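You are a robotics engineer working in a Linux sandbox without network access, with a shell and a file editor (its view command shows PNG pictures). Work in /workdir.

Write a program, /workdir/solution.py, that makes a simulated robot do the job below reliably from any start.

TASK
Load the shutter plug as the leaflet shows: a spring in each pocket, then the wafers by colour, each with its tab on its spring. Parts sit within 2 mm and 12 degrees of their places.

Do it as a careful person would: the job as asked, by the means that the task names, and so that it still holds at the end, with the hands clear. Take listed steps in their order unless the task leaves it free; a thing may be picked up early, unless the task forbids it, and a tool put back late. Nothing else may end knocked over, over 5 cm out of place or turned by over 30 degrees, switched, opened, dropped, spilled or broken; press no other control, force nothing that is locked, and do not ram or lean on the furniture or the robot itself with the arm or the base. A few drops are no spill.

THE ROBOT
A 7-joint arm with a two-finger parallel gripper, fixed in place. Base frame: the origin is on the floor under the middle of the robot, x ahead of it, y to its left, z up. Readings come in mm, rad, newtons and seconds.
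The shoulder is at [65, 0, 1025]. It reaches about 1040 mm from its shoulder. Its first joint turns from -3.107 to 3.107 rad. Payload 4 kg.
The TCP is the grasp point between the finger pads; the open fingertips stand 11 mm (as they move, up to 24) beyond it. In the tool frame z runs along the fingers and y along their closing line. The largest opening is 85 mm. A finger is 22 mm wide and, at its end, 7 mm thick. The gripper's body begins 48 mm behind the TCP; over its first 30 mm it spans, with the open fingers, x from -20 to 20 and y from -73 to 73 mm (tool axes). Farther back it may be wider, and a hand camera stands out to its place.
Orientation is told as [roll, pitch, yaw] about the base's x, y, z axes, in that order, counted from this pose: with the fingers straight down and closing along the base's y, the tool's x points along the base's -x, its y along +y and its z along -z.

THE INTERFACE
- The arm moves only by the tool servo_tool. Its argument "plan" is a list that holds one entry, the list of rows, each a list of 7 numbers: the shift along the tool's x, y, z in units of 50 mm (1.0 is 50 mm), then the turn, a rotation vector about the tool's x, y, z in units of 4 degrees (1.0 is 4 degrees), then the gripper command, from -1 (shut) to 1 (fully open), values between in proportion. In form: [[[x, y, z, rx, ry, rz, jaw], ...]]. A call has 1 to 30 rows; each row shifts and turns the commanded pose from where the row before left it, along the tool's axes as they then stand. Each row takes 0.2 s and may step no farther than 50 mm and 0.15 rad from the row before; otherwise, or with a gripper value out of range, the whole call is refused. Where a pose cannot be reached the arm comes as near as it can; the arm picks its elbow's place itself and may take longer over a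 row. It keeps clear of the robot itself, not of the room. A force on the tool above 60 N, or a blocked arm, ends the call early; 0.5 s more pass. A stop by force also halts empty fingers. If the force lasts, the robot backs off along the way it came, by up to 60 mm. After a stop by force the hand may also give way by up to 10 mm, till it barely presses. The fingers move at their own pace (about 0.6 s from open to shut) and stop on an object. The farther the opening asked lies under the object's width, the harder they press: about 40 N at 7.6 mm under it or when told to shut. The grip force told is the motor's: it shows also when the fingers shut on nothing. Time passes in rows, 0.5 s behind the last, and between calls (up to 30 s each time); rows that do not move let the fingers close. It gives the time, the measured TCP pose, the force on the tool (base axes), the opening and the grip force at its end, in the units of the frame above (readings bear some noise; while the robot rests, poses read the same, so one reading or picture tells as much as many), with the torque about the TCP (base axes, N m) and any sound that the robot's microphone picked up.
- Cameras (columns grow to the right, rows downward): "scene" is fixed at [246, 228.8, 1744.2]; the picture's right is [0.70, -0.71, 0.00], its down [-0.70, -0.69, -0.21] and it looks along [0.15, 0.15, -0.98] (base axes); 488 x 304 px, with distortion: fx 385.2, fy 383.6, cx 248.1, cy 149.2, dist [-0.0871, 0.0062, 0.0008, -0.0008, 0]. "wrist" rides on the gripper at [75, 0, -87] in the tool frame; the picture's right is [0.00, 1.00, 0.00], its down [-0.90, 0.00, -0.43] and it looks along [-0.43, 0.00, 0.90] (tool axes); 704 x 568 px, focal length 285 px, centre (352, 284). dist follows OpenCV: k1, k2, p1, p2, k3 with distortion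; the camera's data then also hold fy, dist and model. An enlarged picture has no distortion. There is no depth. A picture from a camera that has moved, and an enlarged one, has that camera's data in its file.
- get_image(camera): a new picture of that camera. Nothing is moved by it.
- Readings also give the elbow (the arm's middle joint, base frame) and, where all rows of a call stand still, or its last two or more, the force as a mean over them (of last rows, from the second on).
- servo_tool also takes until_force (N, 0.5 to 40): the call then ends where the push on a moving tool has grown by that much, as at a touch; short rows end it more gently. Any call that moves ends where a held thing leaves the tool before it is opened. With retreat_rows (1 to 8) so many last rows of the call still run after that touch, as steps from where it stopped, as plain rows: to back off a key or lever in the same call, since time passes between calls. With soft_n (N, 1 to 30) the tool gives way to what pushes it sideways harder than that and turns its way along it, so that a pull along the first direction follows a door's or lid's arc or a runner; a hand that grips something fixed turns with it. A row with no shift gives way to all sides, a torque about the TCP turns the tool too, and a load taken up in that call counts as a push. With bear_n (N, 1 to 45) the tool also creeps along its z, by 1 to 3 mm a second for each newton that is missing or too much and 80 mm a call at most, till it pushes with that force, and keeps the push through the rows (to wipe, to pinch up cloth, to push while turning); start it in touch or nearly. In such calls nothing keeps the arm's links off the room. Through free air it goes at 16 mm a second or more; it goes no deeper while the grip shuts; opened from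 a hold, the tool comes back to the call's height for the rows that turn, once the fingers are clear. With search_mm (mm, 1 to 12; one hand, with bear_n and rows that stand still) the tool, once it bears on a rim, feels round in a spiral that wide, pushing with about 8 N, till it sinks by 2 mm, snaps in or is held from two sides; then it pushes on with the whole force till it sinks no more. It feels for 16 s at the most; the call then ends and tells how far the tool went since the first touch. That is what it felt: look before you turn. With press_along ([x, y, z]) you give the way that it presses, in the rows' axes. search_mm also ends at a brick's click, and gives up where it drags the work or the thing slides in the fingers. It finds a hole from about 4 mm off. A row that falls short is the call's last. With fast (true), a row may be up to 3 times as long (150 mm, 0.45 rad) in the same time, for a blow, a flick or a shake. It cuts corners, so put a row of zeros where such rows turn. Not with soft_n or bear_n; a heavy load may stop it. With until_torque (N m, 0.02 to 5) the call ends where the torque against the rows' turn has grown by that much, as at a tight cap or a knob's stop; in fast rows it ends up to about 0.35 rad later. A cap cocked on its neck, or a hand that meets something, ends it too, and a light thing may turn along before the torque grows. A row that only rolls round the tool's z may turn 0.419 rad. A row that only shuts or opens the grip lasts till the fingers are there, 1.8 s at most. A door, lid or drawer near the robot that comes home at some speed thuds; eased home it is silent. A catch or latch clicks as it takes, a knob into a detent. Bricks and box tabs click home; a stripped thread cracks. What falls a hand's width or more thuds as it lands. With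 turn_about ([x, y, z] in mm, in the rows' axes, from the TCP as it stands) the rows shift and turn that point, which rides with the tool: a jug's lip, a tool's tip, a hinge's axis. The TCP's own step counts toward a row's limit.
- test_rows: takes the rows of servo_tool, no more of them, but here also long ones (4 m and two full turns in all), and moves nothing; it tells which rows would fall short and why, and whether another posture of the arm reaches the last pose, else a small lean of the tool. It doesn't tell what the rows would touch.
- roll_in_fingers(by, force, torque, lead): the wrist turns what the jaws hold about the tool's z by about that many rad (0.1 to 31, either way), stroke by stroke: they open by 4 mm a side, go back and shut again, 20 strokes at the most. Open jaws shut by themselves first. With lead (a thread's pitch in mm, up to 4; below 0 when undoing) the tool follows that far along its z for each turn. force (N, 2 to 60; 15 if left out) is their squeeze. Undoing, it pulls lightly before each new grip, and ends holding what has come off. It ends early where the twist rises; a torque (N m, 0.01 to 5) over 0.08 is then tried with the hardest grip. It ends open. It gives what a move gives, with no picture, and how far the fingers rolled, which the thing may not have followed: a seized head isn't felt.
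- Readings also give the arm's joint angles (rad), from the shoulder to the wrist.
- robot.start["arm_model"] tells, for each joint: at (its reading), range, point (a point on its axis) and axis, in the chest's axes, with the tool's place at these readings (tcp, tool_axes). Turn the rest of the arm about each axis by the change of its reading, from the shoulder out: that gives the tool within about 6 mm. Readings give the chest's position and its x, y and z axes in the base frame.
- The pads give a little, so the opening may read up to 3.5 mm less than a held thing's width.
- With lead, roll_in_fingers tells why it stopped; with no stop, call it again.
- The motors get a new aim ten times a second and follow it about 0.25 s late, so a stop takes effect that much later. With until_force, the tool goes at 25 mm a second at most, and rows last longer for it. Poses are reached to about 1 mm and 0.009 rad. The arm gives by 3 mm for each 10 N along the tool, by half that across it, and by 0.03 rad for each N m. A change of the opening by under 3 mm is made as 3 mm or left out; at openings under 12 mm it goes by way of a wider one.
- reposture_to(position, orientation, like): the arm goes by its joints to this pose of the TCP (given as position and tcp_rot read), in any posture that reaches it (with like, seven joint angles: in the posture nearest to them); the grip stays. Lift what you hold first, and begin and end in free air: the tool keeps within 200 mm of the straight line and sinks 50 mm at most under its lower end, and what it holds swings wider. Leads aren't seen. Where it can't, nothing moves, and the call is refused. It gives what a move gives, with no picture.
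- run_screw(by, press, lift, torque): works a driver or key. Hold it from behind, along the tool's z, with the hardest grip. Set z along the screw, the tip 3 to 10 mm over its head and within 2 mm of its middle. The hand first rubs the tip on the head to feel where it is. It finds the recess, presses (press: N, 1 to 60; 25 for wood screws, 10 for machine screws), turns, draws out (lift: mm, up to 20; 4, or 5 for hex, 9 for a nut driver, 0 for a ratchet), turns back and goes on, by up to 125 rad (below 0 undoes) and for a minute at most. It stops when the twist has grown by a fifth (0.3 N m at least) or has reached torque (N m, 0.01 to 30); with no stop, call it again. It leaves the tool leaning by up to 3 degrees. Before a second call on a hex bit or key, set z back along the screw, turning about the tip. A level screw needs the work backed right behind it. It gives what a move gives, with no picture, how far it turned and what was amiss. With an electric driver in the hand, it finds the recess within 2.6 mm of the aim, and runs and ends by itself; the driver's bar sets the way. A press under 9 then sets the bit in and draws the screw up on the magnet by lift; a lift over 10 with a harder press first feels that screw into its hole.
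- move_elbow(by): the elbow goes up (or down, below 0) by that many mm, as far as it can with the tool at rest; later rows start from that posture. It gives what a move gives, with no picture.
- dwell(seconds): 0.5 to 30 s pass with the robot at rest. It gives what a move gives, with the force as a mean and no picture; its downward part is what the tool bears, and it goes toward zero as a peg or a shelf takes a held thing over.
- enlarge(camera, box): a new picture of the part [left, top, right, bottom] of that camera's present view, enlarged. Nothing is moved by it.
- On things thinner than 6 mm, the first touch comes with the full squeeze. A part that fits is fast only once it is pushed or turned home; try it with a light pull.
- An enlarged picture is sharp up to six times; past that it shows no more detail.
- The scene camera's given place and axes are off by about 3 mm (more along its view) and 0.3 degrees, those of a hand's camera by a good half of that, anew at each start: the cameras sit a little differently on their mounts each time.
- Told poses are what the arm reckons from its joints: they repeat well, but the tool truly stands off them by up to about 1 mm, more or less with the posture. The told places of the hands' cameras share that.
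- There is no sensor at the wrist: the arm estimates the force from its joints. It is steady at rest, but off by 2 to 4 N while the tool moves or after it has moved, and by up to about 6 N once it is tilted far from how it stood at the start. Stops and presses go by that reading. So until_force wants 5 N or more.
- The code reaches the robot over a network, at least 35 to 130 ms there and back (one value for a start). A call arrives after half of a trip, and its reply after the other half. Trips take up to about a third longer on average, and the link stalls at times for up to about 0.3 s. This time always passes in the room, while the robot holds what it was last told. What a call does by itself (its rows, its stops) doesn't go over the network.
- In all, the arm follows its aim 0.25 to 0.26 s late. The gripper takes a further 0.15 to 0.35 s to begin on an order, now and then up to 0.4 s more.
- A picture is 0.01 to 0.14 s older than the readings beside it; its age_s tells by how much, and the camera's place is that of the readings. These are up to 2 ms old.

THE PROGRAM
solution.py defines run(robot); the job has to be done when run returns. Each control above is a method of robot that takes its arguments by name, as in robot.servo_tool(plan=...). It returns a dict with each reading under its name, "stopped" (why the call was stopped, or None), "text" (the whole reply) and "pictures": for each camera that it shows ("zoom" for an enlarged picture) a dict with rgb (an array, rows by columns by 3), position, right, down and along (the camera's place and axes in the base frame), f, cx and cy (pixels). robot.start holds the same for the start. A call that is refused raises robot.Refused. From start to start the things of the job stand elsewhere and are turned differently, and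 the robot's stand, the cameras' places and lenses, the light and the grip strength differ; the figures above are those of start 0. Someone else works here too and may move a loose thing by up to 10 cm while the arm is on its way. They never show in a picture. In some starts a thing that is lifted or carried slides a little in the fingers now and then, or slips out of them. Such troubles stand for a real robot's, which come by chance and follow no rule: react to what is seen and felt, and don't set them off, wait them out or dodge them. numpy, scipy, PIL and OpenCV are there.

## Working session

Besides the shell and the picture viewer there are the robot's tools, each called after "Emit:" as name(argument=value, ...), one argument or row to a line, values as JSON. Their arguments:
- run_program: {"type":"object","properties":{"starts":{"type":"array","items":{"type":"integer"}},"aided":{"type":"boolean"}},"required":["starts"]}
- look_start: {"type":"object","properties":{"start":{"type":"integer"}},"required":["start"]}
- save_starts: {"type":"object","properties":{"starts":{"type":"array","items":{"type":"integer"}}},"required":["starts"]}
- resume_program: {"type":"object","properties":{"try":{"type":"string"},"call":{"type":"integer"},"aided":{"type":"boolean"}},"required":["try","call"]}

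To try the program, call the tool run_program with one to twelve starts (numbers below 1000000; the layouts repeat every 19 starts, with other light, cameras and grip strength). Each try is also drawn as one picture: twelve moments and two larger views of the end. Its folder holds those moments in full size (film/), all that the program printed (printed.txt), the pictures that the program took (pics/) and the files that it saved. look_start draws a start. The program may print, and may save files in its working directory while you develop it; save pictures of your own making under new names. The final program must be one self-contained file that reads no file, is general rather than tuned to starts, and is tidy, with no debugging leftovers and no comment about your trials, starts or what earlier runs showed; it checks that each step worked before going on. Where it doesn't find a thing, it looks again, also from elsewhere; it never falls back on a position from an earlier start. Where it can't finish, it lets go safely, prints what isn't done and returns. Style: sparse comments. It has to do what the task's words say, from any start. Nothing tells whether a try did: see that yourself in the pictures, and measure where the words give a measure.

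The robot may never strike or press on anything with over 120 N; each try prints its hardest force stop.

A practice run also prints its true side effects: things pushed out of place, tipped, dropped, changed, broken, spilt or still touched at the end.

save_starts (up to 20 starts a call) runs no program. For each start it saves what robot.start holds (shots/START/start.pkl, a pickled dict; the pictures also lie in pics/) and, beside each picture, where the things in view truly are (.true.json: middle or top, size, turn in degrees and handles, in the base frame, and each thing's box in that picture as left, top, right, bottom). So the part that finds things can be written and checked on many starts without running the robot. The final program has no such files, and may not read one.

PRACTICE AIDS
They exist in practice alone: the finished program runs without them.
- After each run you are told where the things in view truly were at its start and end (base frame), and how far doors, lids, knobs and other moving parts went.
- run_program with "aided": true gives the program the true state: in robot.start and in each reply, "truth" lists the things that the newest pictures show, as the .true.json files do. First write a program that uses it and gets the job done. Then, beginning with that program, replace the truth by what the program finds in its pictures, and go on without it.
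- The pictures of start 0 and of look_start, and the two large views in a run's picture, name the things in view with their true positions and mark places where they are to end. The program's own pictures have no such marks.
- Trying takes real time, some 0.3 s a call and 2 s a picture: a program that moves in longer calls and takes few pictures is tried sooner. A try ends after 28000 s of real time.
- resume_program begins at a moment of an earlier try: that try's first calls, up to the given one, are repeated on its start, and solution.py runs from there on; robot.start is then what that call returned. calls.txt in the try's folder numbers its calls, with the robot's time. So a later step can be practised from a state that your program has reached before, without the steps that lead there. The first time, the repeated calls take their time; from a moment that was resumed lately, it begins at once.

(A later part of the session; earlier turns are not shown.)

```bash
cd /workdir && head -60 runs/056_start151/log.txt | cut -c1-420
```

```text
ROWS [[-0.58  0.18  0.07  0.    0.    1.98 -1.  ]
 [-0.56  0.26  0.07  0.    0.    1.98 -1.  ]
 [-0.51  0.33  0.07  0.    0.    2.   -1.  ]
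 [-0.46  0.4   0.07  0.    0.    1.98 -1.  ]
 [-0.4   0.46  0.07  0.    0.    1.98 -1.  ]
 [-0.34  0.51  0.07  0.    0.    1.98 -1.  ]
 [-0.26  0.55  0.07  0.    0.    1.98 -1.  ]
 [-0.18  0.58  0.07  0.    0.    1.98 -1.  ]
 [-0.1   0.6   0.07  0.    0.    2.   -1.  ]
 [-0.02  0.61  0.07  0.    0.    1.98 -1.  ]
 [ 0.07  0.61  0.07  0.    0.    1.98 -1.  ]
 [ 0.15  0.59  0.07  0.    0.    1.98 -1.  ]
 [ 0.23  0.57  0.07  0.    0.    1.98 -1.  ]
 [ 0.31  0.53  0.07  0.    0.    2.   -1.  ]
 [ 0.38  0.48  0.07  0.    0.    1.98 -1.  ]
 [ 0.44  0.43  0.07  0.    0.    1.98 -1.  ]]
TEXT t: 1.6
position: [28.4, 390.4, 1090.4]
tcp_rot: [-0.004, 0.0, -0.229]
contact_force: [1.0, -0.2, 0.9]
wrist_torque: [-0.06, 0.07, 0.03]
finger_gap: 0.0
grasp_force: 23.0
joint angles: [1.609, 0.194, -0.047, 1.497, 0.007, 1.454, 1.257]
elbow: [62.0, 81.0, 1438.1]
out of reach, approached as far as the arm can: row 2 (row 2: the arm would meet the robot's body; short by 10.0 mm and 0.052 rad)
joints allow a turn about the tool's z of: [3.665, 0.0]
chest position: [-0.0, -0.0, 1024.9]
chest axes: [[1.0, 0.0, 0.0], [0.0, 1.0, 0.0], [0.0, 0.0, 1.0]]
ROWS []
TEXT t: 3.1
position: [28.4, 390.5, 1090.3]
tcp_rot: [-0.004, 0.0, -0.229]
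contact_force: [1.0, -0.2, 1.0]
mean force: [0.97, -0.2, 0.9]
wrist_torque: [-0.06, 0.05, 0.02]
finger_gap: 0.0
grasp_force: 22.9
joint angles: [1.609, 0.194, -0.047, 1.497, 0.007, 1.454, 1.257]
elbow: [62.0, 81.0, 1438.1]
joints allow a turn about the tool's z of: [3.665, 0.0]
chest position: [-0.0, -0.0, 1024.9]
chest axes: [[1.0, 0.0, 0.0], [0.0, 1.0, 0.0], [0.0, 0.0, 1.0]]
astray [  28.4  390.5 1090.3] [ 447.26  519.49 1040.  ] [1.609, 0.194, -0.047, 1.497, 0.007, 1.454, 1.257] [1.0, -0.2, 1.0]
Trying again: the arm did not get there
MISSED the arm did not get there [  28.4  390.5 1090.3] 0.0 [1.609, 0.194, -0.047, 1.497, 0.007, 1.454, 1.257]
ROWS [[ 0.  -0.  -0.5  0.   0.   0.  -1. ]]
TEXT t: 5.4
position: [28.1, 390.4, 1115.4]
tcp_rot: [-0.004, 0.0, -0.229]
contact_force: [-1.4, -0.8, 1.8]
mean force: [-1.11, -0.98, 2.19]
wrist_torque: [0.08, -0.49, -0.06]
finger_gap: 0.0
grasp_force: 23.6
joint angles: [1.782, 0.185, 0.171, 1.429, -0.033, 1.532, 1.299]
elbow: [49.0, 78.1, 1438.1]
joints allow a turn about the tool's z of: [1.571, -0.698]
chest position: [-0.0, -0.0, 1024.9]
chest axes: [[1.0, 0.0, 0.0], [0.0, 1.0, 0.0], [0.0, 0.0, 1.0]]
```

```bash
cd /workdir && cat build.sh && wc -l src/*.py && cat src/a_head.py src/c_arm.py
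```

```text
#!/bin/bash
cd /workdir
if [ "$1" = final ]; then cat src/a_head.py src/b_see.py src/c_arm.py src/d_job.py | grep -v '#D$' > solution.py
else cat src/a_head.py src/b_see.py src/c_arm.py src/d_job.py $1 src/z_dev.py > solution.py; fi
python3 -m py_compile solution.py && wc -l solution.py
  164 src/a_head.py
  462 src/b_see.py
  227 src/c_arm.py
  912 src/d_job.py
   19 src/x_drop.py
   36 src/x_end.py
   30 src/x_grip.py
   17 src/x_lie.py
   13 src/x_press.py
   35 src/x_prop.py
   17 src/x_rack.py
   46 src/x_sq.py
   55 src/x_stand.py
   10 src/x_stick.py
   11 src/x_test.py
   27 src/z_dev.py
 2081 total
"""Loads the shutter plug: six springs into the pockets, then six wafers by colour."""
from itertools import product

import cv2
import numpy as np
from scipy.ndimage import distance_transform_edt, gaussian_filter1d, map_coordinates
from scipy.optimize import least_squares
from scipy.spatial import cKDTree
from scipy.spatial.transform import Rotation as Rot

FLIP = np.diag([-1.0, 1.0, -1.0])
UP = np.array([0.0, 0.0, 1.0])
CAM_AT = np.array([75.1, 0.0, -87.9])
CAM_AXES = np.array([[0, 1, 0], [-0.9025, 0, -0.4307], [-0.4307, 0, 0.9025]]).T
TIP = 24.0


def rz(deg):
    return Rot.from_euler('z', deg, degrees=True).as_matrix()


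def down(yaw, lean=0.0):
    return rz(yaw) @ FLIP @ Rot.from_euler('y', lean, degrees=True).as_matrix()


def wrap(deg):
    return (deg + 180) % 360 - 180


def unit(v):
    return v / np.linalg.norm(v, axis=-1, keepdims=True)


def blur(img, sigma):
    return cv2.GaussianBlur(img, (0, 0), sigma)


class View:
    """A picture with its camera's place."""

    def __init__(self, pic, at, axes):
        self.rgb = pic['rgb'].astype(np.float32)
        self.grey = self.rgb.mean(2)
        self.f = np.array([pic['f'], pic.get('fy', pic['f'])])
        self.c = np.array([pic['cx'], pic['cy']]) - 0.5
        self.at, self.axes = np.asarray(at, float), axes

    def px(self, points):
        q = (np.asarray(points) - self.at) @ self.axes
        return self.c + self.f * q[..., :2] / np.maximum(q[..., 2:], 1e-3)

    def ray(self, uv):
        return self.axes @ np.append((np.asarray(uv) - self.c) / self.f, 1.0)

    def lift(self, point, z):
        """The point at height z on the line of sight through the given one."""
        return self.at + (point - self.at) * (z - self.at[2]) / (point[2] - self.at[2])

    def sample(self, points, img=None):
        uv = self.px(points).astype(np.float32)
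        return cv2.remap(self.rgb if img is None else img, uv[..., 0], uv[..., 1], cv2.INTER_LINEAR,
                         borderMode=cv2.BORDER_REPLICATE)

    def inside(self, points, margin=0):
        uv = self.px(points)
        return ((uv >= margin) & (uv < np.array(self.grey.shape[::-1]) - 1 - margin)).all(-1)


def edge_offsets(img, uv, normal, span):
    """Where brightness rises most steeply along each normal, and how steeply."""
    t = np.arange(-span, span + 0.01, 0.5)
    line = uv[:, None] + normal[:, None] * t[None, :, None]
    side = normal[:, None, ::-1] * [-1, 1]
    profile = np.mean([map_coordinates(img, (line + k * side).T[::-1], order=1, mode='nearest').T
                       for k in (-2, -1, 0, 1, 2)], axis=0)
    rise = gaussian_filter1d(profile, 2, axis=1, order=1, mode='nearest') * 2
    k, i = np.clip(rise.argmax(1), 1, len(t) - 2), np.arange(len(uv))
    a, b, c = rise[i, k - 1], rise[i, k], rise[i, k + 1]
    return t[k] + 0.5 * np.clip(0.5 * (a - c) / np.minimum(a - 2 * b + c, -1e-9), -1, 1), b


def fit_edges(view, model, x, reach, stiff=0.0, light=None):
    """Fits model(x) -> (edge points, steps toward their bright side); x[:3] is a shift.

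    Returns x and the share of the points that lie on an edge.
    """
    img = np.log((view.grey if light is None else light) + 12)

    def shown(x):
        points, steps = model(x)
        uv = view.px(points)
        return uv, unit(view.px(points + 0.02 * steps) - uv)

    x = np.array(x, float)
    if reach:
        gy, gx = (np.clip(g, -0.04, 0.04) for g in np.gradient(blur(img, 2.5)))
        uv, normal = shown(x)
        shifts = np.mgrid[-reach:reach + 1:3, -reach:reach + 1:3].reshape(2, -1).T
        u, v = np.clip(uv.round().astype(int) + shifts[:, None], 0, np.array(img.shape[::-1]) - 1).T
        best = shifts[(gx[v, u].T @ normal[:, 0] + gy[v, u].T @ normal[:, 1]).argmax()]
        depth = (model(x)[0].mean(0) - view.at) @ view.axes[:, 2]
        x[:3] += view.axes[:, :2] @ (best / view.f) * depth
    start = x.copy()
    for span in (9, 5, 3):
        uv, normal = shown(x)
        off, rise = edge_offsets(img, uv, normal, span)
        seen = (rise > 0.015) & view.inside(model(x)[0], 3)
        if seen.sum() < 12:
            return x, 0.0
        goal = uv + normal * off[:, None]
        misfit = lambda x: ((view.px(model(x)[0]) - goal) * normal).sum(1)[seen]
        x = least_squares(lambda x: np.append(misfit(x), stiff * (x - start)), x, loss='cauchy', f_scale=0.7).x
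    return x, float((abs(misfit(x)) < 1.2).sum() / len(seen))


def find_mount(pic):
    """The hand camera's true place in the tool frame, from the side faces of the shut fingers."""
    rows = []
    for s in (-1, 1):
        rows += [(s * 5.7, z, -s, 0) for z in np.arange(-11, 6, 0.5)]
        rows += [(s * 5.7, z, s, 0) for z in np.arange(14, 20, 0.5)]
        rows += [(s * y, -13.35, 0, 1) for y in np.arange(1.6, 5.3, 0.2)]
        rows += [(s * y, 20.7, 0, 1) for y in np.arange(0.02, 0.5, 0.025)]
    rows = np.array(rows)
    points, steps = np.insert(rows[:, :2], 0, 11, axis=1), np.insert(rows[:, 2:], 0, 0, axis=1)
    model = lambda x: (points * [1, 1 + x[3] / 5.7, 1] + x[:3], steps)
    view = View(pic, CAM_AT, CAM_AXES)
    x, share = max((fit_edges(view, model, [-d / 2, 0, d, 0], 90) for d in range(-6, 7, 3)), key=lambda fit: fit[1])
    return CAM_AT - x[:3], share


PITCH, PLUG_R, POCKET_Y, AXIS_HEIGHT, SPRING_TOP = 6.5, 11.0, 7.8, 36.0, 10.2


def side_of(slot):
    return 1 if slot % 2 == 0 else -1


def slot_edges(slots, pockets):
    """Rims of these slots and pockets in the plug's frame: x from the blue end, y to the first pocket."""
    rows = []
    for slot in slots:
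        x, s = (slot - 2.5) * PITCH, side_of(slot)
        for y in np.arange(-5.5, 5.3, 0.5):
            rows.append((x - s * 1.3, s * y, -s, 0))
            if abs(y) > 3.9:
                rows.append((x + s * 1.3, s * y, s, 0))
        rows += [(x + d, -s * 6.05, 0, -s) for d in (-0.7, -0.35, 0, 0.35, 0.7)]
    for slot in pockets:
        x, s = (slot - 2.5) * PITCH, side_of(slot)
        for a in np.radians(np.arange(-130, 131, 10)):
            rows.append((x + 2.3 * np.sin(a), s * (POCKET_Y + 2.3 * np.cos(a)), np.sin(a), s * np.cos(a)))
    x, y, nx, ny = np.array(rows).T
    z = np.sqrt(PLUG_R ** 2 - y ** 2)
    return np.stack([x, y, z], 1), np.stack([nx, ny, -ny * y / z], 1)


def fit_plug(view, centre, yaw, reach, slots=range(6), pockets=range(6), stiff=0.0):
    points, steps = slot_edges(slots, pockets)
    facing = (unit(points * [0, 1, 1]) * unit((view.at - centre) @ rz(yaw))).sum(1) > 0.3
    points, steps = points[facing], steps[facing]
    x, share = fit_edges(view, lambda x: (points @ rz(x[3]).T + x[:3], steps @ rz(x[3]).T), [*centre, yaw], reach,
                         stiff * np.array([0, 0, 1, 1]))
    return x[:3], x[3], share


SHOULDER, HAND, REACH = np.array([65.0, 0, 1025]), 309.5, 722.0
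NEAREST, READY = 275.0, [380, 300, 1040]


def azimuth(point):
    return bearing(point - [60, 0, 0])


def bearing(direction):
    return np.degrees(np.arctan2(direction[1], direction[0]))


def stretch(p, R):
    """How far the wrist is from the shoulder, with the tool at this pose."""
    return np.linalg.norm(p - HAND * R[:, 2] - SHOULDER)


def within_reach(p, R, reach=REACH):
    """The place p, drawn in toward the robot as far as the arm needs."""
    wrist = p - HAND * R[:, 2] - SHOULDER
    excess = np.hypot(*wrist[:2]) - np.sqrt(reach ** 2 - wrist[2] ** 2)
    return p - max(excess, 0) * unit(wrist * [1, 1, 0])


def jaw_for(gap):
    return gap / 42.5 - 1


class Missed(Exception):
    """A step did not work; it may be tried again."""


class Arm:
    """Moves the tool, keeps track of the commanded pose and takes pictures."""

    def __init__(self, robot):
        self.robot, self.mount, self.jaw = robot, CAM_AT, 1.0
        self.read(robot.start, sync=True)
        self.wide = robot.get_image(camera='wrist')['pictures']['wrist']

    def read(self, reply, sync=False):
        self.reply, self.gap = reply, reply['finger_gap']
        self.p = np.array(reply['position'], float)
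        self.R = Rot.from_euler('xyz', reply['tcp_rot']).as_matrix() @ FLIP
        if sync or reply['stopped']:
            self.aim_p, self.aim_R = self.p.copy(), self.R.copy()

    def at(self, offset):
        return self.p + self.R @ np.asarray(offset, float)

    def yaw(self):
        return np.degrees(np.arctan2(-self.aim_R[0, 1], self.aim_R[1, 1]))

    def row(self, shift=(0, 0, 0), turn=(0, 0, 0)):
        shift, turn = np.round(shift, 1), np.round(turn, 1)
        self.aim_p = self.aim_p + self.aim_R @ shift
        self.aim_R = self.aim_R @ Rot.from_rotvec(turn, degrees=True).as_matrix()
        return [float(v) for v in (*(shift / 50), *(turn / 4), self.jaw)]

    def send(self, rows, hold=2):
        rows = rows + [self.row()] * hold
        for k in range(0, len(rows), 30):
            self.read(self.robot.servo_tool(plan=[rows[k:k + 30]]))
            if self.reply['stopped']:
                raise Missed(self.reply['stopped'])

    def path(self, p, yaw=None, lean=0.0):
        p0, R0 = self.aim_p, self.aim_R
        turn, tilt = 0.0, np.zeros(3)
        if yaw is not None:
            # Turn the way round that keeps the last joint in its range.
            wrist = np.degrees(self.reply['joint angles'][6]) - 180 + azimuth(p0)
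            now = wrist + wrap(self.yaw() - wrist)
            turn = azimuth(p) - 180 + wrap(yaw - azimuth(p) + 180) - now
            tilt = Rot.from_matrix(R0.T @ down(now, lean)).as_rotvec(degrees=True)
        count = int(np.ceil(max(1, np.linalg.norm(p - p0) / 45, np.hypot(turn, np.linalg.norm(tilt)) / 8)))
        rows = []
        for f in np.arange(1, count + 1) / count:
            R = rz(turn * f) @ R0 @ Rot.from_rotvec(tilt * f, degrees=True).as_matrix()
            rows.append(self.row(self.aim_R.T @ (p0 + (p - p0) * f - self.aim_p),
                                 Rot.from_matrix(self.aim_R.T @ R).as_rotvec(degrees=True)))
        return rows

    def go(self, p, yaw=None, lean=0.0, over=None):
        """Moves through free air: straight, or up, across at no less than the height over, and down."""
        p, rows = np.asarray(p, float), []
        if over is not None:
            top = max(over, min(p[2], over + 170))
            if top - self.aim_p[2] > 2:
                rows += self.path(within_reach(np.append(self.aim_p[:2], top), self.aim_R)) + [self.row()]
            if top - p[2] > 2:
                above = within_reach(np.append(p[:2], top), down(yaw, lean))
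                self.send(rows + self.path(above, yaw, lean))
                rows = []
                if self.astray():
                    self.send([], 5)
                if self.astray():
                    log('astray above', self.p, self.aim_p, self.reply['joint angles'], self.reply['contact_force'])  #D
                    self.read(self.reply, sync=True)
                    self.go(above, yaw, lean)
                yaw = None
        for _ in range(3):
            self.send(rows + self.path(p, yaw, lean), 2)
            rows = []
            if self.astray():
                self.send([], 5)
            pressing = np.linalg.norm(self.reply['contact_force']) > 10
            if self.astray(): log('astray', self.p, self.aim_p, self.reply['joint angles'], self.reply['contact_force'])  #D
            if self.astray(4 if pressing else 12):
                if pressing:
                    self.send(self.path(self.p))
                self.read(self.reply, sync=True)
                raise Missed('the arm did not get there')
            off = self.R.T @ (self.p - self.aim_p)
            twist = Rot.from_matrix(self.aim_R.T @ self.R).as_rotvec()
            self.aim_p = self.aim_p + self.R @ (off - off.clip(-0.5, 0.5))
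            self.aim_R = self.aim_R @ Rot.from_rotvec(twist - twist.clip(-0.0045, 0.0045)).as_matrix()
            if np.linalg.norm(self.p - p) < 1.6:
                break
        if np.linalg.norm(self.p - p) > 4:
            raise Missed('the arm did not get there')

    def astray(self, slack=4):
        twist = Rot.from_matrix(self.aim_R.T @ self.R).magnitude()
        return np.linalg.norm(self.p - self.aim_p) > slack or twist > 0.03

    def shift(self, x, y, z, step=3, hold=2):
        """A slow move by whole millimetres along the tool's axes; gives how far it fell short."""
        before, way = self.p, np.array([x, y, z], float)
        count = int(np.ceil(abs(way).max() / step))
        marks = np.round(way * np.arange(count + 1)[:, None] / count)
        self.send([self.row(d) for d in np.diff(marks, axis=0)], hold)
        return way - self.R.T @ (self.p - before)

    def align(self, offset, goal):
        """Brings a point of the tool to the goal, level with it to a tenth of a millimetre.

        The motors take whole millimetres, so the rest is made by a short rise with the tool tilted.
        """
        before = self.p
        self.send([self.row((0.5, 0.5, 0.5))], 3)
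        rows = [self.row(np.where(self.R.T @ (self.p - before) > 0.5, 0.2, -0.2))]
        for _ in range(3):
            miss = self.R.T @ (goal - self.at(offset))
            if not rows and abs(miss[:2]).max() < 0.25 and abs(miss[2]) < 0.75:
                break
            whole = np.round(miss)
            tilt = np.round(2 * np.degrees((miss - whole)[:2] / 10)) / 2
            turn = np.array([tilt[1], -tilt[0], 0])
            rows += [self.row((0, 0, -4)), self.row(turn=turn), self.row((0, 0, -10)), self.row(turn=-turn),
                     self.row(whole * [1, 1, 0]), self.row((0, 0, 10)), self.row((0, 0, 4 + whole[2]))]
            self.send(rows, 3)
            rows = []
        self.aim_p = self.p.copy()

    def lower(self, *steps):
        """Goes on along the fingers step by step; False as soon as something holds the tool up."""
        short = 0.0
        for step in steps:
            short += self.shift(0, 0, step)[2]
            log('lower', step, round(short, 1), self.p, self.reply['contact_force'])  #D
            if short > 1.3:
                return False
        return True

    def touch(self, step, most, needed=True):
        """Goes on by equal steps, most mm at most, till something holds the tool up; it stays in light touch."""
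        short, length = 0.0, np.linalg.norm(step)
        for _ in range(int(most / length)):
            short += self.shift(*step) @ step / length
            log('touch', round(short, 1), self.p, self.reply['contact_force'])  #D
            if short > 1.2:
                return self.send([self.row(-np.round(np.multiply(step, (short - 1.2) / length)))])
        if needed:
            raise Missed('nothing was touched')

    def stroke(self, way):
        """Draws what the tool bears on that far along the tool's x, lifts off and comes back."""
        self.shift(way, 0, 0, 1)
        self.shift(0, 0, -7, 4)
        self.shift(-way, 0, 0)

    def rise(self, z):
        """Goes up toward this height, as far as the arm can."""
        self.send(self.path(within_reach(np.append(self.aim_p[:2], max(self.p[2], z)), self.aim_R, REACH + 10)), 4)
        self.read(self.reply, sync=self.astray())

    def unwind(self):
        """Brings the elbow back up if it has swung to the side."""
        if abs(self.reply['joint angles'][2]) > 0.7:
            self.rise(READY[2])
            if self.p[2] < READY[2] - 150:
                raise Missed('the arm does not rise')
            try:
                self.read(self.robot.reposture_to(position=READY, orientation=[0, 0, -1.57],
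                                                  like=[0.75, 0.3, 0, 1.5, 0, 1.35, 0.8]), sync=True)
            except self.robot.Refused:
                pass

    def grip(self, gap):
        self.jaw = jaw_for(gap)
        self.send([], 6)

    def pinch(self, width):
        """Shuts the fingers in steps, from about this width on, till they squeeze lightly; False if they never do."""
        for gap in np.arange(max(width - 3.5, 7), 6.5, -3.5):
            self.grip(gap)
            if self.gap > gap + 1.2:
                return self.gap < width + 2
        return False

    def look(self, point=None, width=118):
        """A picture from the hand camera; with a point, enlarged round it."""
        if point is None:
            pic = self.robot.get_image(camera='wrist')['pictures']['wrist']
        else:
            pic = self.zoom(self.R.T @ (point - self.p), width)
        return View(pic, self.at(self.mount), self.R @ CAM_AXES)

    def zoom(self, offset, width):
        size = np.array(self.wide['rgb'].shape[1::-1])
        box = np.round(width * size / size[0])
        corner = np.clip(np.round(View(self.wide, self.mount, CAM_AXES).px(offset) - box / 2), 0, size - box)
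        reply = self.robot.enlarge(camera='wrist', box=[int(v) for v in (*corner, *(corner + box))])
        return reply['pictures']['zoom']
```

```bash
cd /workdir && cat src/z_dev.py; sed -n 1,420p src/d_job.py
```

```text
import sys, pickle, traceback, time
_tag = ['v']; _n = [0]
def tag(t, n=1): _tag[:] = [t] * n + ['v']
def log(*a): print(*a)
_zoom, _look, _run = Arm.zoom, Arm.look, run
def _look2(self, *a, **k):
    v = _look(self, *a, **k); _n[0] += 1
    name = _tag.pop(0) if _tag[0] != 'v' else sys._getframe(1).f_code.co_name
    name = f'v{_n[0]:03d}_{name}'
    cv2.imwrite(name + '.png', v.rgb[..., ::-1].astype(np.uint8))
    pickle.dump(dict(f=v.f[0], cx=v.c[0] + .5, cy=v.c[1] + .5, at=v.at, axes=v.axes, p=self.p, R=self.R, mount=self.mount, gap=self.gap), open(name + '.pkl', 'wb'))
    print(f'      [{name} t={self.reply["t"]}]')
    return v
Arm.look = _look2
_read = Arm.read
def _read2(self, reply, sync=False):
    _read(self, reply, sync)
    if reply['stopped']: print('   STOP', reply['t'], reply['stopped'], reply['position'], reply['finger_gap'])
Arm.read = _read2
def run(robot):
    out = sys.stdout; sys.stdout = open('log.txt', 'w', buffering=1); np.set_printoptions(suppress=True, precision=2, linewidth=200, legacy='1.25')
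    t0 = time.time()
    try: _run(robot)
    except Exception: traceback.print_exc(file=sys.stdout); out.write('CRASH\n')
    print('real time', time.time() - t0); sys.stdout = out


CODE = ('copper', 'brass', 'steel', 'steel', 'copper', 'brass')
SPRING_ORDER = (0, 2, 4, 1, 3, 5)
BENCH, HIGH_LOOK, TILE_LOOK, CLOSE_LOOK = 740.0, 390.0, 250.0, 190.0
WAFER_SEAT, WAFER_GRIP, OVERHANG, PLATE = 13.0, 9, 9.0, np.array([55, 31.5])
AJAR, LEAN, CORNER = 14.0, 68.2, np.array([-11.0, 0, TIP])
TILES = ((-100, 20), (-260, 20), (-260, -100), (-100, -100), (-100, -170), (60, -170), (60, -90), (-260, -170),
         (60, 20), (-400, 20), (-400, -100), (-260, 130), (220, -90), (220, 20), (220, -170), (-100, 130), (60, 130),
         (220, 130), (380, -130), (380, 0))


def tiles_round(x, y):
    return sorted(TILES, key=lambda tile: np.hypot(tile[0] - x, tile[1] - y))


def lean_for(point):
    """How far the hand has to lean outward to reach a point on the bench."""
    for lean in (0, 10, 20):
        R = down(azimuth(point) + 180, lean)
        if stretch(point - R @ [-8, 0, TIP + 15], R) < REACH + 4:
            return lean
    return 30


class Unfinished(Exception):
    """The job cannot go on."""


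class Job:
    def __init__(self, robot):
        self.robot, self.arm = robot, Arm(robot)
        self.bench, self.wood, self.rack, self.metals, self.askew = BENCH, None, None, {}, []
        self.empty, self.felt, self.open, self.seated = list(range(6)), set(), list(range(6)), set()
        self.held, self.missed, self.misses = np.array([0, 0, TIP + 4]), None, 0
        self.chance = np.random.default_rng(0)
        self.search_for(glints, 10, TILES)

    def place(self, x, y, z):
        return self.plug + rz(self.yaw) @ [x, y, z]

    def move(self, point, offset, yaw, lean=0.0):
        """Takes a point of the tool over everything on the bench to the given place."""
        leaning = lean or self.arm.R[2, 2] > -0.99
        self.arm.go(point - down(yaw, lean) @ offset, yaw, lean, self.bench + (130 if leaning else 100))

    def look_down(self, point, height, yaw, width=118, aside=(0, 0)):
        camera = np.append(point[:2], self.bench + height) + down(yaw)[:, :2] @ aside
        tool, out = camera - down(yaw) @ self.arm.mount, rz(self.yaw)[:, 1]
        tool += max(NEAREST - (tool - SHOULDER) @ out, 0) * out
        self.move(within_reach(tool, down(yaw)), np.zeros(3), yaw)
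        return self.arm.look(point if width else None, width)

    def overview(self, x=0, y=70):
        tag('over')  #D
        view = self.look_down(self.place(x, y, 0), HIGH_LOOK, self.yaw - 90, None)
        return view, Map(view, self.place(0, 0, -AXIS_HEIGHT), self.yaw, (420, 260), 1.5)

    def find_plug(self):
        arm = self.arm
        spots = cradle_spots(self.robot.get_image(camera='scene')['pictures']['scene'], BENCH)
        places = [spot + rz(azimuth(spot)) @ [x, y, 0] for spot in spots for x, y in ((40, 0), (90, 60), (90, -60))]
        places += [SHOULDER + rz(azimuth(arm.p) + turn) @ [600, 0, 0] for turn in (0, 35, 70, -35, -70)]
        arm.unwind()
        arm.jaw = -1.0
        for k, place in enumerate(places):
            arm.go(within_reach(np.append(place[:2], READY[2]), FLIP), azimuth(place) - 180)
            if arm.jaw < 0:
                mount, share = find_mount(arm.zoom([11, 0, 3], 118))
                log('mount', mount, share)  #D
                if share < 0.96 - 0.025 * k:
                    continue
                arm.mount = mount
                arm.grip(85)
            for ring in blue_spots(arm.look(), BENCH)[:4]:
                view = arm.look(ring)
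                self.plug, self.yaw, share = fit_plug(view, *rough_plug(view, ring), 12)
                log('plug', self.plug, self.yaw, share)  #D
                if share > 0.6:
                    self.neutral = plug_grey(view, self.plug, self.yaw)
                    return
        raise Unfinished('the plug was not found')

    def measure_plug(self, yaw, reach=45):
        """Fits the plug from close by, with the hand turned as it will work there."""
        fits = []
        self.move(self.place(0, 0, 40), [10, 0, TIP], yaw)
        for height in (36, 24):
            self.arm.go(self.place(0, 0, height) - self.arm.R @ [10, 0, TIP])
            tag('plug')  #D
            view = self.arm.look(self.place(0, 0, 10))
            fits.append(fit_plug(view, self.plug, self.yaw, reach, self.open))
            log('fit', fits[-1])  #D
        fits = [fit for fit in fits if fit[2] > 0.55]
        if not fits:
            raise Missed('the plug is not where it was')
        self.plug, self.yaw = np.mean([fit[0] for fit in fits], axis=0), np.mean([fit[1] for fit in fits])
        self.bench = self.plug[2] - AXIS_HEIGHT

    def follow_plug(self, view):
        plug, _, share = fit_plug(view, self.plug, self.yaw, 0, self.open, self.open, 20.0)
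        log('follow', (plug - self.plug) @ rz(self.yaw), share)  #D
        if share > 0.55:
            self.plug[:2] = plug[:2]

    def get_bearings(self):
        self.find_plug()
        self.measure_plug(self.yaw)
        _, flat = self.overview()
        self.wood = Wood(flat.rgb[flat.away(self.place(0, -60, 0)) < 130], self.neutral)
        self.leaflet_room = room_map(flat, leaflet_area(flat, self.wood))
        self.front = front_edge(flat)
        self.cradle, self.ledge = self.plug.copy(), self.place(-PLATE[0], 0, 8 - AXIS_HEIGHT)
        log('front', self.front)  #D

    def on_bench(self, point):
        return (point - self.plug) @ rz(self.yaw)[:, 1] > self.front + 8 and self.leaflet_room(point)[0] > 0

    def can_work(self, point, yaw):
        """Whether the hand, turned so, keeps clear of the leaflet and of the end of its last joint's range."""
        return self.leaflet_room(point + 100 * down(yaw)[:, 0])[0] > -25 and abs(wrap(yaw - azimuth(point))) > 7

    def search_for(self, sign, apart, tiles):
        """Begins the search for a new kind of part."""
        self.sign, self.apart, self.tiles, self.rounds = sign, apart, list(tiles), 0
        self.spots, self.awkward, self.dismissed = [], [], []

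    def survey(self, point):
        """Notes the places round a point that may hold a part of the kind that is being loaded."""
        tag('tile')  #D
        view = self.look_down(point, TILE_LOOK, self.yaw - 90, 264)
        for spot in spots_in(view, self.bench, self.wood, self.sign, self.apart):
            log('spot', (spot - self.plug) @ rz(self.yaw))  #D
            known = any(np.linalg.norm((spot - other)[:2]) < 10 for other in self.spots + self.awkward + self.dismissed)
            if not known and self.on_bench(spot) and not self.on_cradle(view.lift(spot, self.plug[2] + 8)):
                self.spots.append(spot)

    def survey_on(self, what):
        """Surveys the next part of the bench; when all were seen it begins anew, from other places."""
        if self.tiles:
            point = self.place(*self.tiles.pop(0), -AXIS_HEIGHT)
            if self.leaflet_room(point)[0] > -60:
                self.survey(point)
            return
        self.rounds += 1
        if self.rounds > 3:
            raise Unfinished(f'no {what} was found')
        self.tiles = [(x + 30 * self.rounds, y - 20 * self.rounds) for x, y in TILES]
        self.dismissed, self.rack = [], None

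    def on_cradle(self, points):
        return (abs((points - self.place(6.5, 0, 0)) @ rz(self.yaw)[:, :2]) < [35.5, 18]).all(-1)

    def sight_spring(self, spot):
        """Finds a spring from above: (view, point, yaw, floor), or None."""
        self.arm.jaw = jaw_for(AJAR)
        floor = np.append(spot[:2], self.bench)
        tag('sight')  #D
        view = self.look_down(floor, CLOSE_LOOK, self.yaw - 90)
        found = spring_at(view, floor, 11, self.wood)
        if found is None:
            return None
        point, yaw = found
        if self.wood.other(Map(view, point, 0, 12, 0.4)).mean() > 0.45:
            tag('sight2')  #D
            aside = self.look_down(point, CLOSE_LOOK, self.yaw - 90, aside=(0, 35))
            again = spring_at(aside, np.append(point[:2], self.bench), 11, self.wood)
            if again:
                rise = height_of(view, point, aside, again[0]) - point[2]
                log('rise', rise)  #D
                if 4 < rise < 45:
                    return view, view.lift(point, point[2] + rise), yaw, self.bench + rise
        return view, point, yaw, self.bench

    def best_grip(self, view, point, floor, grips):
        """Of the grips (yaw, the part's x in the tool, half the hand's width), the one with most room, and that room."""
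        flat = Map(view, np.append(point[:2], floor), 0, 40, 0.25)
        things = self.on_cradle(flat.points)
        if floor == self.bench:
            things |= flat.wider_than(self.wood.other(flat), 6)
        for spot in self.spots + self.awkward:
            things |= (flat.away(spot) < 4) & (np.linalg.norm((spot - point)[:2]) > 7)
        room = room_map(flat, things & (flat.away(point) > 3))
        rated = []
        for yaw, x, half in grips:
            hand = np.array([(u - x, v, 0) for u in range(-11, 12, 2) for v in np.linspace(-half, half, 15)])
            if self.can_work(point - x * down(yaw)[:, 0], yaw):
                rated.append((min(room(point + hand @ down(yaw).T).min(), 4), (yaw, x, half)))
        if not rated:
            raise Missed('the leaflet is in the way')
        return max(rated, key=lambda r: r[0] - 0.004 * abs(wrap(r[1][0] - self.yaw)) - 0.02 * abs(r[1][1])
                   + 0.4 * r[1][2])

    def free_place(self):
        """A clear place on the bench, and a yaw at which the hand can lean over there."""
        _, flat = self.overview(0, -20)
        things = flat.wider_than(self.wood.other(flat), 8) | (self.wood.metal(flat) > 0.8)
        for spot in self.spots + self.awkward:
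            things |= flat.away(spot) < 4
        room = room_map(flat, things | ~flat.seen)
        hand = np.array([(u, v, 0) for u in range(-170, 21, 10) for v in (-20, 0, 20)])
        places = [(self.place(x, y, -AXIS_HEIGHT), self.yaw + turn) for x in range(-160, 161, 20)
                  for y in np.arange(min(self.front + 45, -70), -50, 10) for turn in (0, 180)]

        def merit(place):
            point, R = place[0], down(place[1], LEAN)
            x, y, _ = (point - self.plug) @ rz(self.yaw)
            return (min(room(point + hand @ down(place[1]).T).min(), 30) + 0.2 * min(y - self.front, 75)
                    - 0.03 * np.hypot(x, y + 90) - 10 * max(stretch(point - R @ CORNER, R) - REACH + 5, 0))

        return max(places, key=merit)

    def check_hold(self, width, slack=0.8):
        if abs(self.arm.gap - width) > slack:
            raise Missed('the fingers do not hold the part')

    def take_standing(self, view, top, floor, lean=0.0):
        """Takes up a standing spring by its top; gives its foot's place in the tool."""
        arm, foot = self.arm, top - SPRING_TOP * UP
        yaws = azimuth(top) + np.arange(165, 196, 3) if lean else self.yaw + np.arange(0, 360, 3)
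        room, (yaw, _, _) = self.best_grip(view, top, floor, [(yaw, 7.5, 15) for yaw in yaws])
        log('grip', room, yaw, lean)  #D
        back = 4 if room < 2.5 else 0
        offset = np.array([np.clip(8.5 - room, 7.5, 9.3) + back, 0, TIP + 6.5 - SPRING_TOP])
        up = -down(yaw, lean)[:, 2]
        self.move(top + 20 * up, offset, yaw, lean)
        arm.align(offset, top + 16 * up)
        if not arm.lower(6, 10):
            raise Missed('something is in the way of the fingers')
        if back:
            arm.shift(back, 0, 0)
        held = self.held = arm.R.T @ (foot - arm.p) * [1, 0, 1]
        arm.grip(0)
        log('held', held, arm.gap)  #D
        self.check_hold(4.0)
        arm.shift(0, 0, -15, 5, 0)
        return held

    def set_down(self, place, held, yaw, lean=0.0, over=True):
        """Sets what is held on the bench, with the tool's point held at that place, and lets go."""
        arm, R = self.arm, down(yaw, lean)
        if over:
            self.move(place + 35 * UP, held, yaw, lean * (lean < 40))
        arm.go(place + 25 * UP - R @ held, yaw, lean)
        arm.go(place + 6 * UP - R @ held)
        tag('down'); arm.look(arm.at(held), 160)  #D
        arm.touch(np.round(-2.2 * R[2]), 30)
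        log('set down', arm.at(held) - place)  #D
        if lean > 40:
            arm.shift(2, 0, -1)
            arm.grip(arm.gap - 1.5)
            arm.grip(arm.gap + 1.6)
        arm.grip(arm.gap + 10)
        arm.shift(0, 0, -25, 5)

    def lay_out(self, view, middle, yaw, floor, size, place, heading):
        """Moves a lying part of size (length, width) to a place, with its length along the hand's heading."""
        arm = self.arm
        grips = [(yaw + 90 * k, x * (size[k % 2] / 2 + 9), size[1 - k % 2] / 2 + 17)
                 for k in range(4) for x in (0, 0.4, -0.4, 0.75, -0.75)]
        room, (turn, x, half) = self.best_grip(view, middle, floor, grips)
        log('flat grip', room, turn - yaw, x, half)  #D
        width = 2 * half - 34
        held = self.held = np.array([x, 0, TIP])
        arm.jaw = jaw_for(max(width + 8, AJAR))
        under = np.append(middle[:2], floor)
        self.move(under + 18 * UP, held, turn)
        arm.align(held, under + 12 * UP)
        if not arm.lower(7):
            raise Missed('something is in the way of the fingers')
        arm.touch((0, 0, 2), 12)
        tag('flat'); arm.look(arm.at(held), 160)  #D
        arm.grip(max(width - 5, 0))
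        log('flat held', arm.gap, arm.at(held) - under)  #D
        self.check_hold(width, 1.8)
        arm.shift(0, 0, -10, 3, 0)
        self.set_down(place, held, heading + turn - yaw)

    def take_by_corner(self, point, heading, width):
        """Grips a lying part with the hand leaning far over, the fingers' lower corners at a point of the bench."""
        arm = self.arm
        arm.jaw = jaw_for(max(width + 8, AJAR))
        self.move(point + 25 * UP, CORNER, heading, LEAN)
        arm.align(CORNER, point + 12 * UP)
        arm.shift(-8, 0, 3)
        tag('corner'); arm.look(point, 118)  #D
        arm.touch((-2, 0, 1), 12)
        log('corner', (arm.at(CORNER) - point) @ down(heading))  #D
        tag('corner'); arm.look(point, 118)  #D
        arm.grip(max(width - 5, 0))
        tag('corner'); arm.look(point, 118)  #D
        log('corner held', arm.gap)  #D
        self.check_hold(width, 1.8)
        arm.shift(25, 0, -10, 4)

    def set_right(self, spot):
        """Stands a lying, raised or far spring on a clear part of the bench."""
        self.arm.unwind()
        place, heading = self.free_place()
        log('free', (place - self.plug) @ rz(self.yaw), heading)  #D
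        found = self.sight_spring(spot)
        if found is None:
            return
        view, point, yaw, floor = found
        if yaw is None:
            lean = lean_for(point)
            self.set_down(place, self.take_standing(view, point, floor, lean), self.arm.yaw(), lean)
        else:
            self.lay_out(view, point, yaw, floor, (11, 4), place, heading)
        self.spots.insert(0, place)
        found = yaw is not None and self.sight_spring(place)
        if not found or found[2] is None:
            return
        heading += (found[2] - heading + 90) % 180 - 90
        middle, R = np.append(found[1][:2], self.bench), down(heading, LEAN)
        self.take_by_corner(middle - 0.8 * down(heading)[:, 0], heading, 4)
        foot = CORNER + R.T @ (6.3 * down(heading)[:, 0] + 2 * UP)
        self.set_down(place, foot, heading, -13, False)

    def fetch_spring(self, wanted):
        """Takes up a spring; those that stand on the bench within easy reach come first."""
        while True:
            if self.spots:
                spot = self.spots.pop(0)
                found = self.sight_spring(spot)
                if found:
                    view, point, yaw, floor = found
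                    if yaw is None and floor == self.bench and not lean_for(point):
                        return self.take_standing(view, point, floor)
                    if all(np.linalg.norm(point - other) > 4 for other in self.awkward):
                        self.awkward.append(point)
            elif self.awkward and (len(self.awkward) >= wanted or not self.tiles):
                self.set_right(self.awkward.pop(0))
            else:
                self.survey_on('further spring')

    def seat_spring(self, slot, held):
        """Lowers the spring just outside its pocket, draws it in against the pocket's wall and lets it down."""
        arm, side = self.arm, side_of(slot)
        goal = lambda: self.place((slot - 2.5) * PITCH, side * (POCKET_Y + 1.4), 13.9)
        self.move(goal() + 14 * UP, held, self.yaw)
        self.check_hold(4.0)
        tag('held')  #D
        self.follow_plug(arm.look(self.place(0, 0, 10), 130))
        for along in (0, 0.6, -0.6, 1.2, -1.2):
            arm.align(held + [along, 0, 0], goal())
            log('slot', slot, along, (arm.at(held) - self.plug) @ rz(self.yaw))  #D
            if arm.lower(6):
                arm.shift(0, -2 * side, 0)
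                log('drawn', (arm.at(held) - self.plug) @ rz(self.yaw))  #D
                if side * (arm.at(held) - self.plug) @ rz(self.yaw)[:, 1] > POCKET_Y - 0.1:
                    arm.shift(0, -side, 0)
                if arm.lower(3) or arm.at(held)[2] < self.plug[2] + 5.8:
                    log('release', (arm.at(held) - self.plug) @ rz(self.yaw), arm.reply['contact_force'])  #D
                    arm.grip(AJAR)
                    arm.shift(0, 0, -20, 5, 0)
                    return
            log('blocked at', (arm.at(held) - self.plug) @ rz(self.yaw))  #D
            tag('sblock'); arm.look(self.place(0, 0, 10), 130)  #D
            arm.shift(0, 0, -round(goal()[2] - arm.at(held)[2] + 2))
            self.check_hold(4.0)
        raise Missed('the spring does not go into its pocket')

    def inspect(self, yaw):
        """Looks straight down on the plug, which may have slid in its cradle; gives the picture, its place and yaw."""
        self.arm.jaw = jaw_for(AJAR)
        for width in (160, 264, 160):
            view = self.look_down(self.place(-3, 0, 9), CLOSE_LOOK, yaw, width)
            slid = slid_by(view, self.plug, self.yaw)
            if slid is None:
                continue
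            plug, turn, share = max((fit_plug(view, self.place(slid, y, 0), self.yaw, 0, self.open, stiff=20.0)
                                     for y in np.arange(-1.8, 1.9, 0.6)), key=lambda fit: fit[2])
            log('slid', slid, (plug - self.plug) @ rz(self.yaw), share)  #D
            self.plug = self.place(slid * (abs(slid) > 0.7), 0, 0)
            if width == 160:
                return (view, plug, turn) if share > 0.4 else (view, self.plug, self.yaw)
        raise Missed('the plug is not seen clearly')

    def reseat_spring(self, slot):
        """Feels for a spring that stands out of its pocket and, if there is one, puts it in anew."""
        arm, offset = self.arm, np.array([7.5, 0, TIP])
        mouth = self.place((slot - 2.5) * PITCH, side_of(slot) * POCKET_Y, PLUG_R + 0.7)
        arm.jaw = jaw_for(AJAR)
        self.move(mouth + 16 * UP, offset, self.yaw)
        arm.align(offset, mouth + 12 * UP)
        arm.lower(6, 3, 3)
        self.held = offset + [0, 0, 7]
        arm.grip(0)
        arm.shift(0, 0, -15, 5, 0)
        log('perched', slot, arm.gap)  #D
        if arm.gap > 2:
            self.seat_spring(slot, self.held)
        else:
            self.felt.add(slot)

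    def clear_spring(self, view, ignore):
        """Takes away a spring that lies on the plug or its cradle; False if there is none."""
        arm = self.arm
        middle, yaw, score = coil_at(view, self.place(3, 0, 4), 36, self.wood, ignore)
        log('stray', (middle - self.plug) @ rz(self.yaw), yaw, score)  #D
        if score < 0.06 or not self.on_cradle(middle):
            return False
        line = np.linspace(-5.5, 5.5, 12)[:, None] * rz(yaw)[:, 0]
        floors = self.cradle_height(middle + line)
        line += view.lift(middle, self.bench + np.median(floors) + 2)
        line[:, 2] += (floors - np.median(floors)).clip(0)
        body = (line[:, None] + 2 * np.vstack([rz(yaw).T[1:], -rz(yaw).T[1:]])).reshape(-1, 3)
        things = Map(view, middle, 0, 45, 1.0).points.reshape(-1, 3)
        things[:, 2] = self.bench + self.cradle_height(things)
        grips = []
        for turn, x in product(range(0, 360, 90), range(-12, 13)):
            depth, tips, width = self.grip_from_above(things, body, yaw + turn, x, True)
            merit = min(depth, 4) - abs(x) / 8 - width / 5 + self.chance.uniform(0, 0.2 * self.misses)
            grips.append((merit, tips, width, yaw + turn))
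        _, tips, width, yaw = max(grips, key=lambda grip: grip[0])
        log('stray grip', _, (tips - self.plug) @ rz(self.yaw), width, yaw)  #D
        place, heading = self.free_place()
        self.reach_round(body, tips, width, yaw)
        arm.grip(max(width - 5, 0))
```

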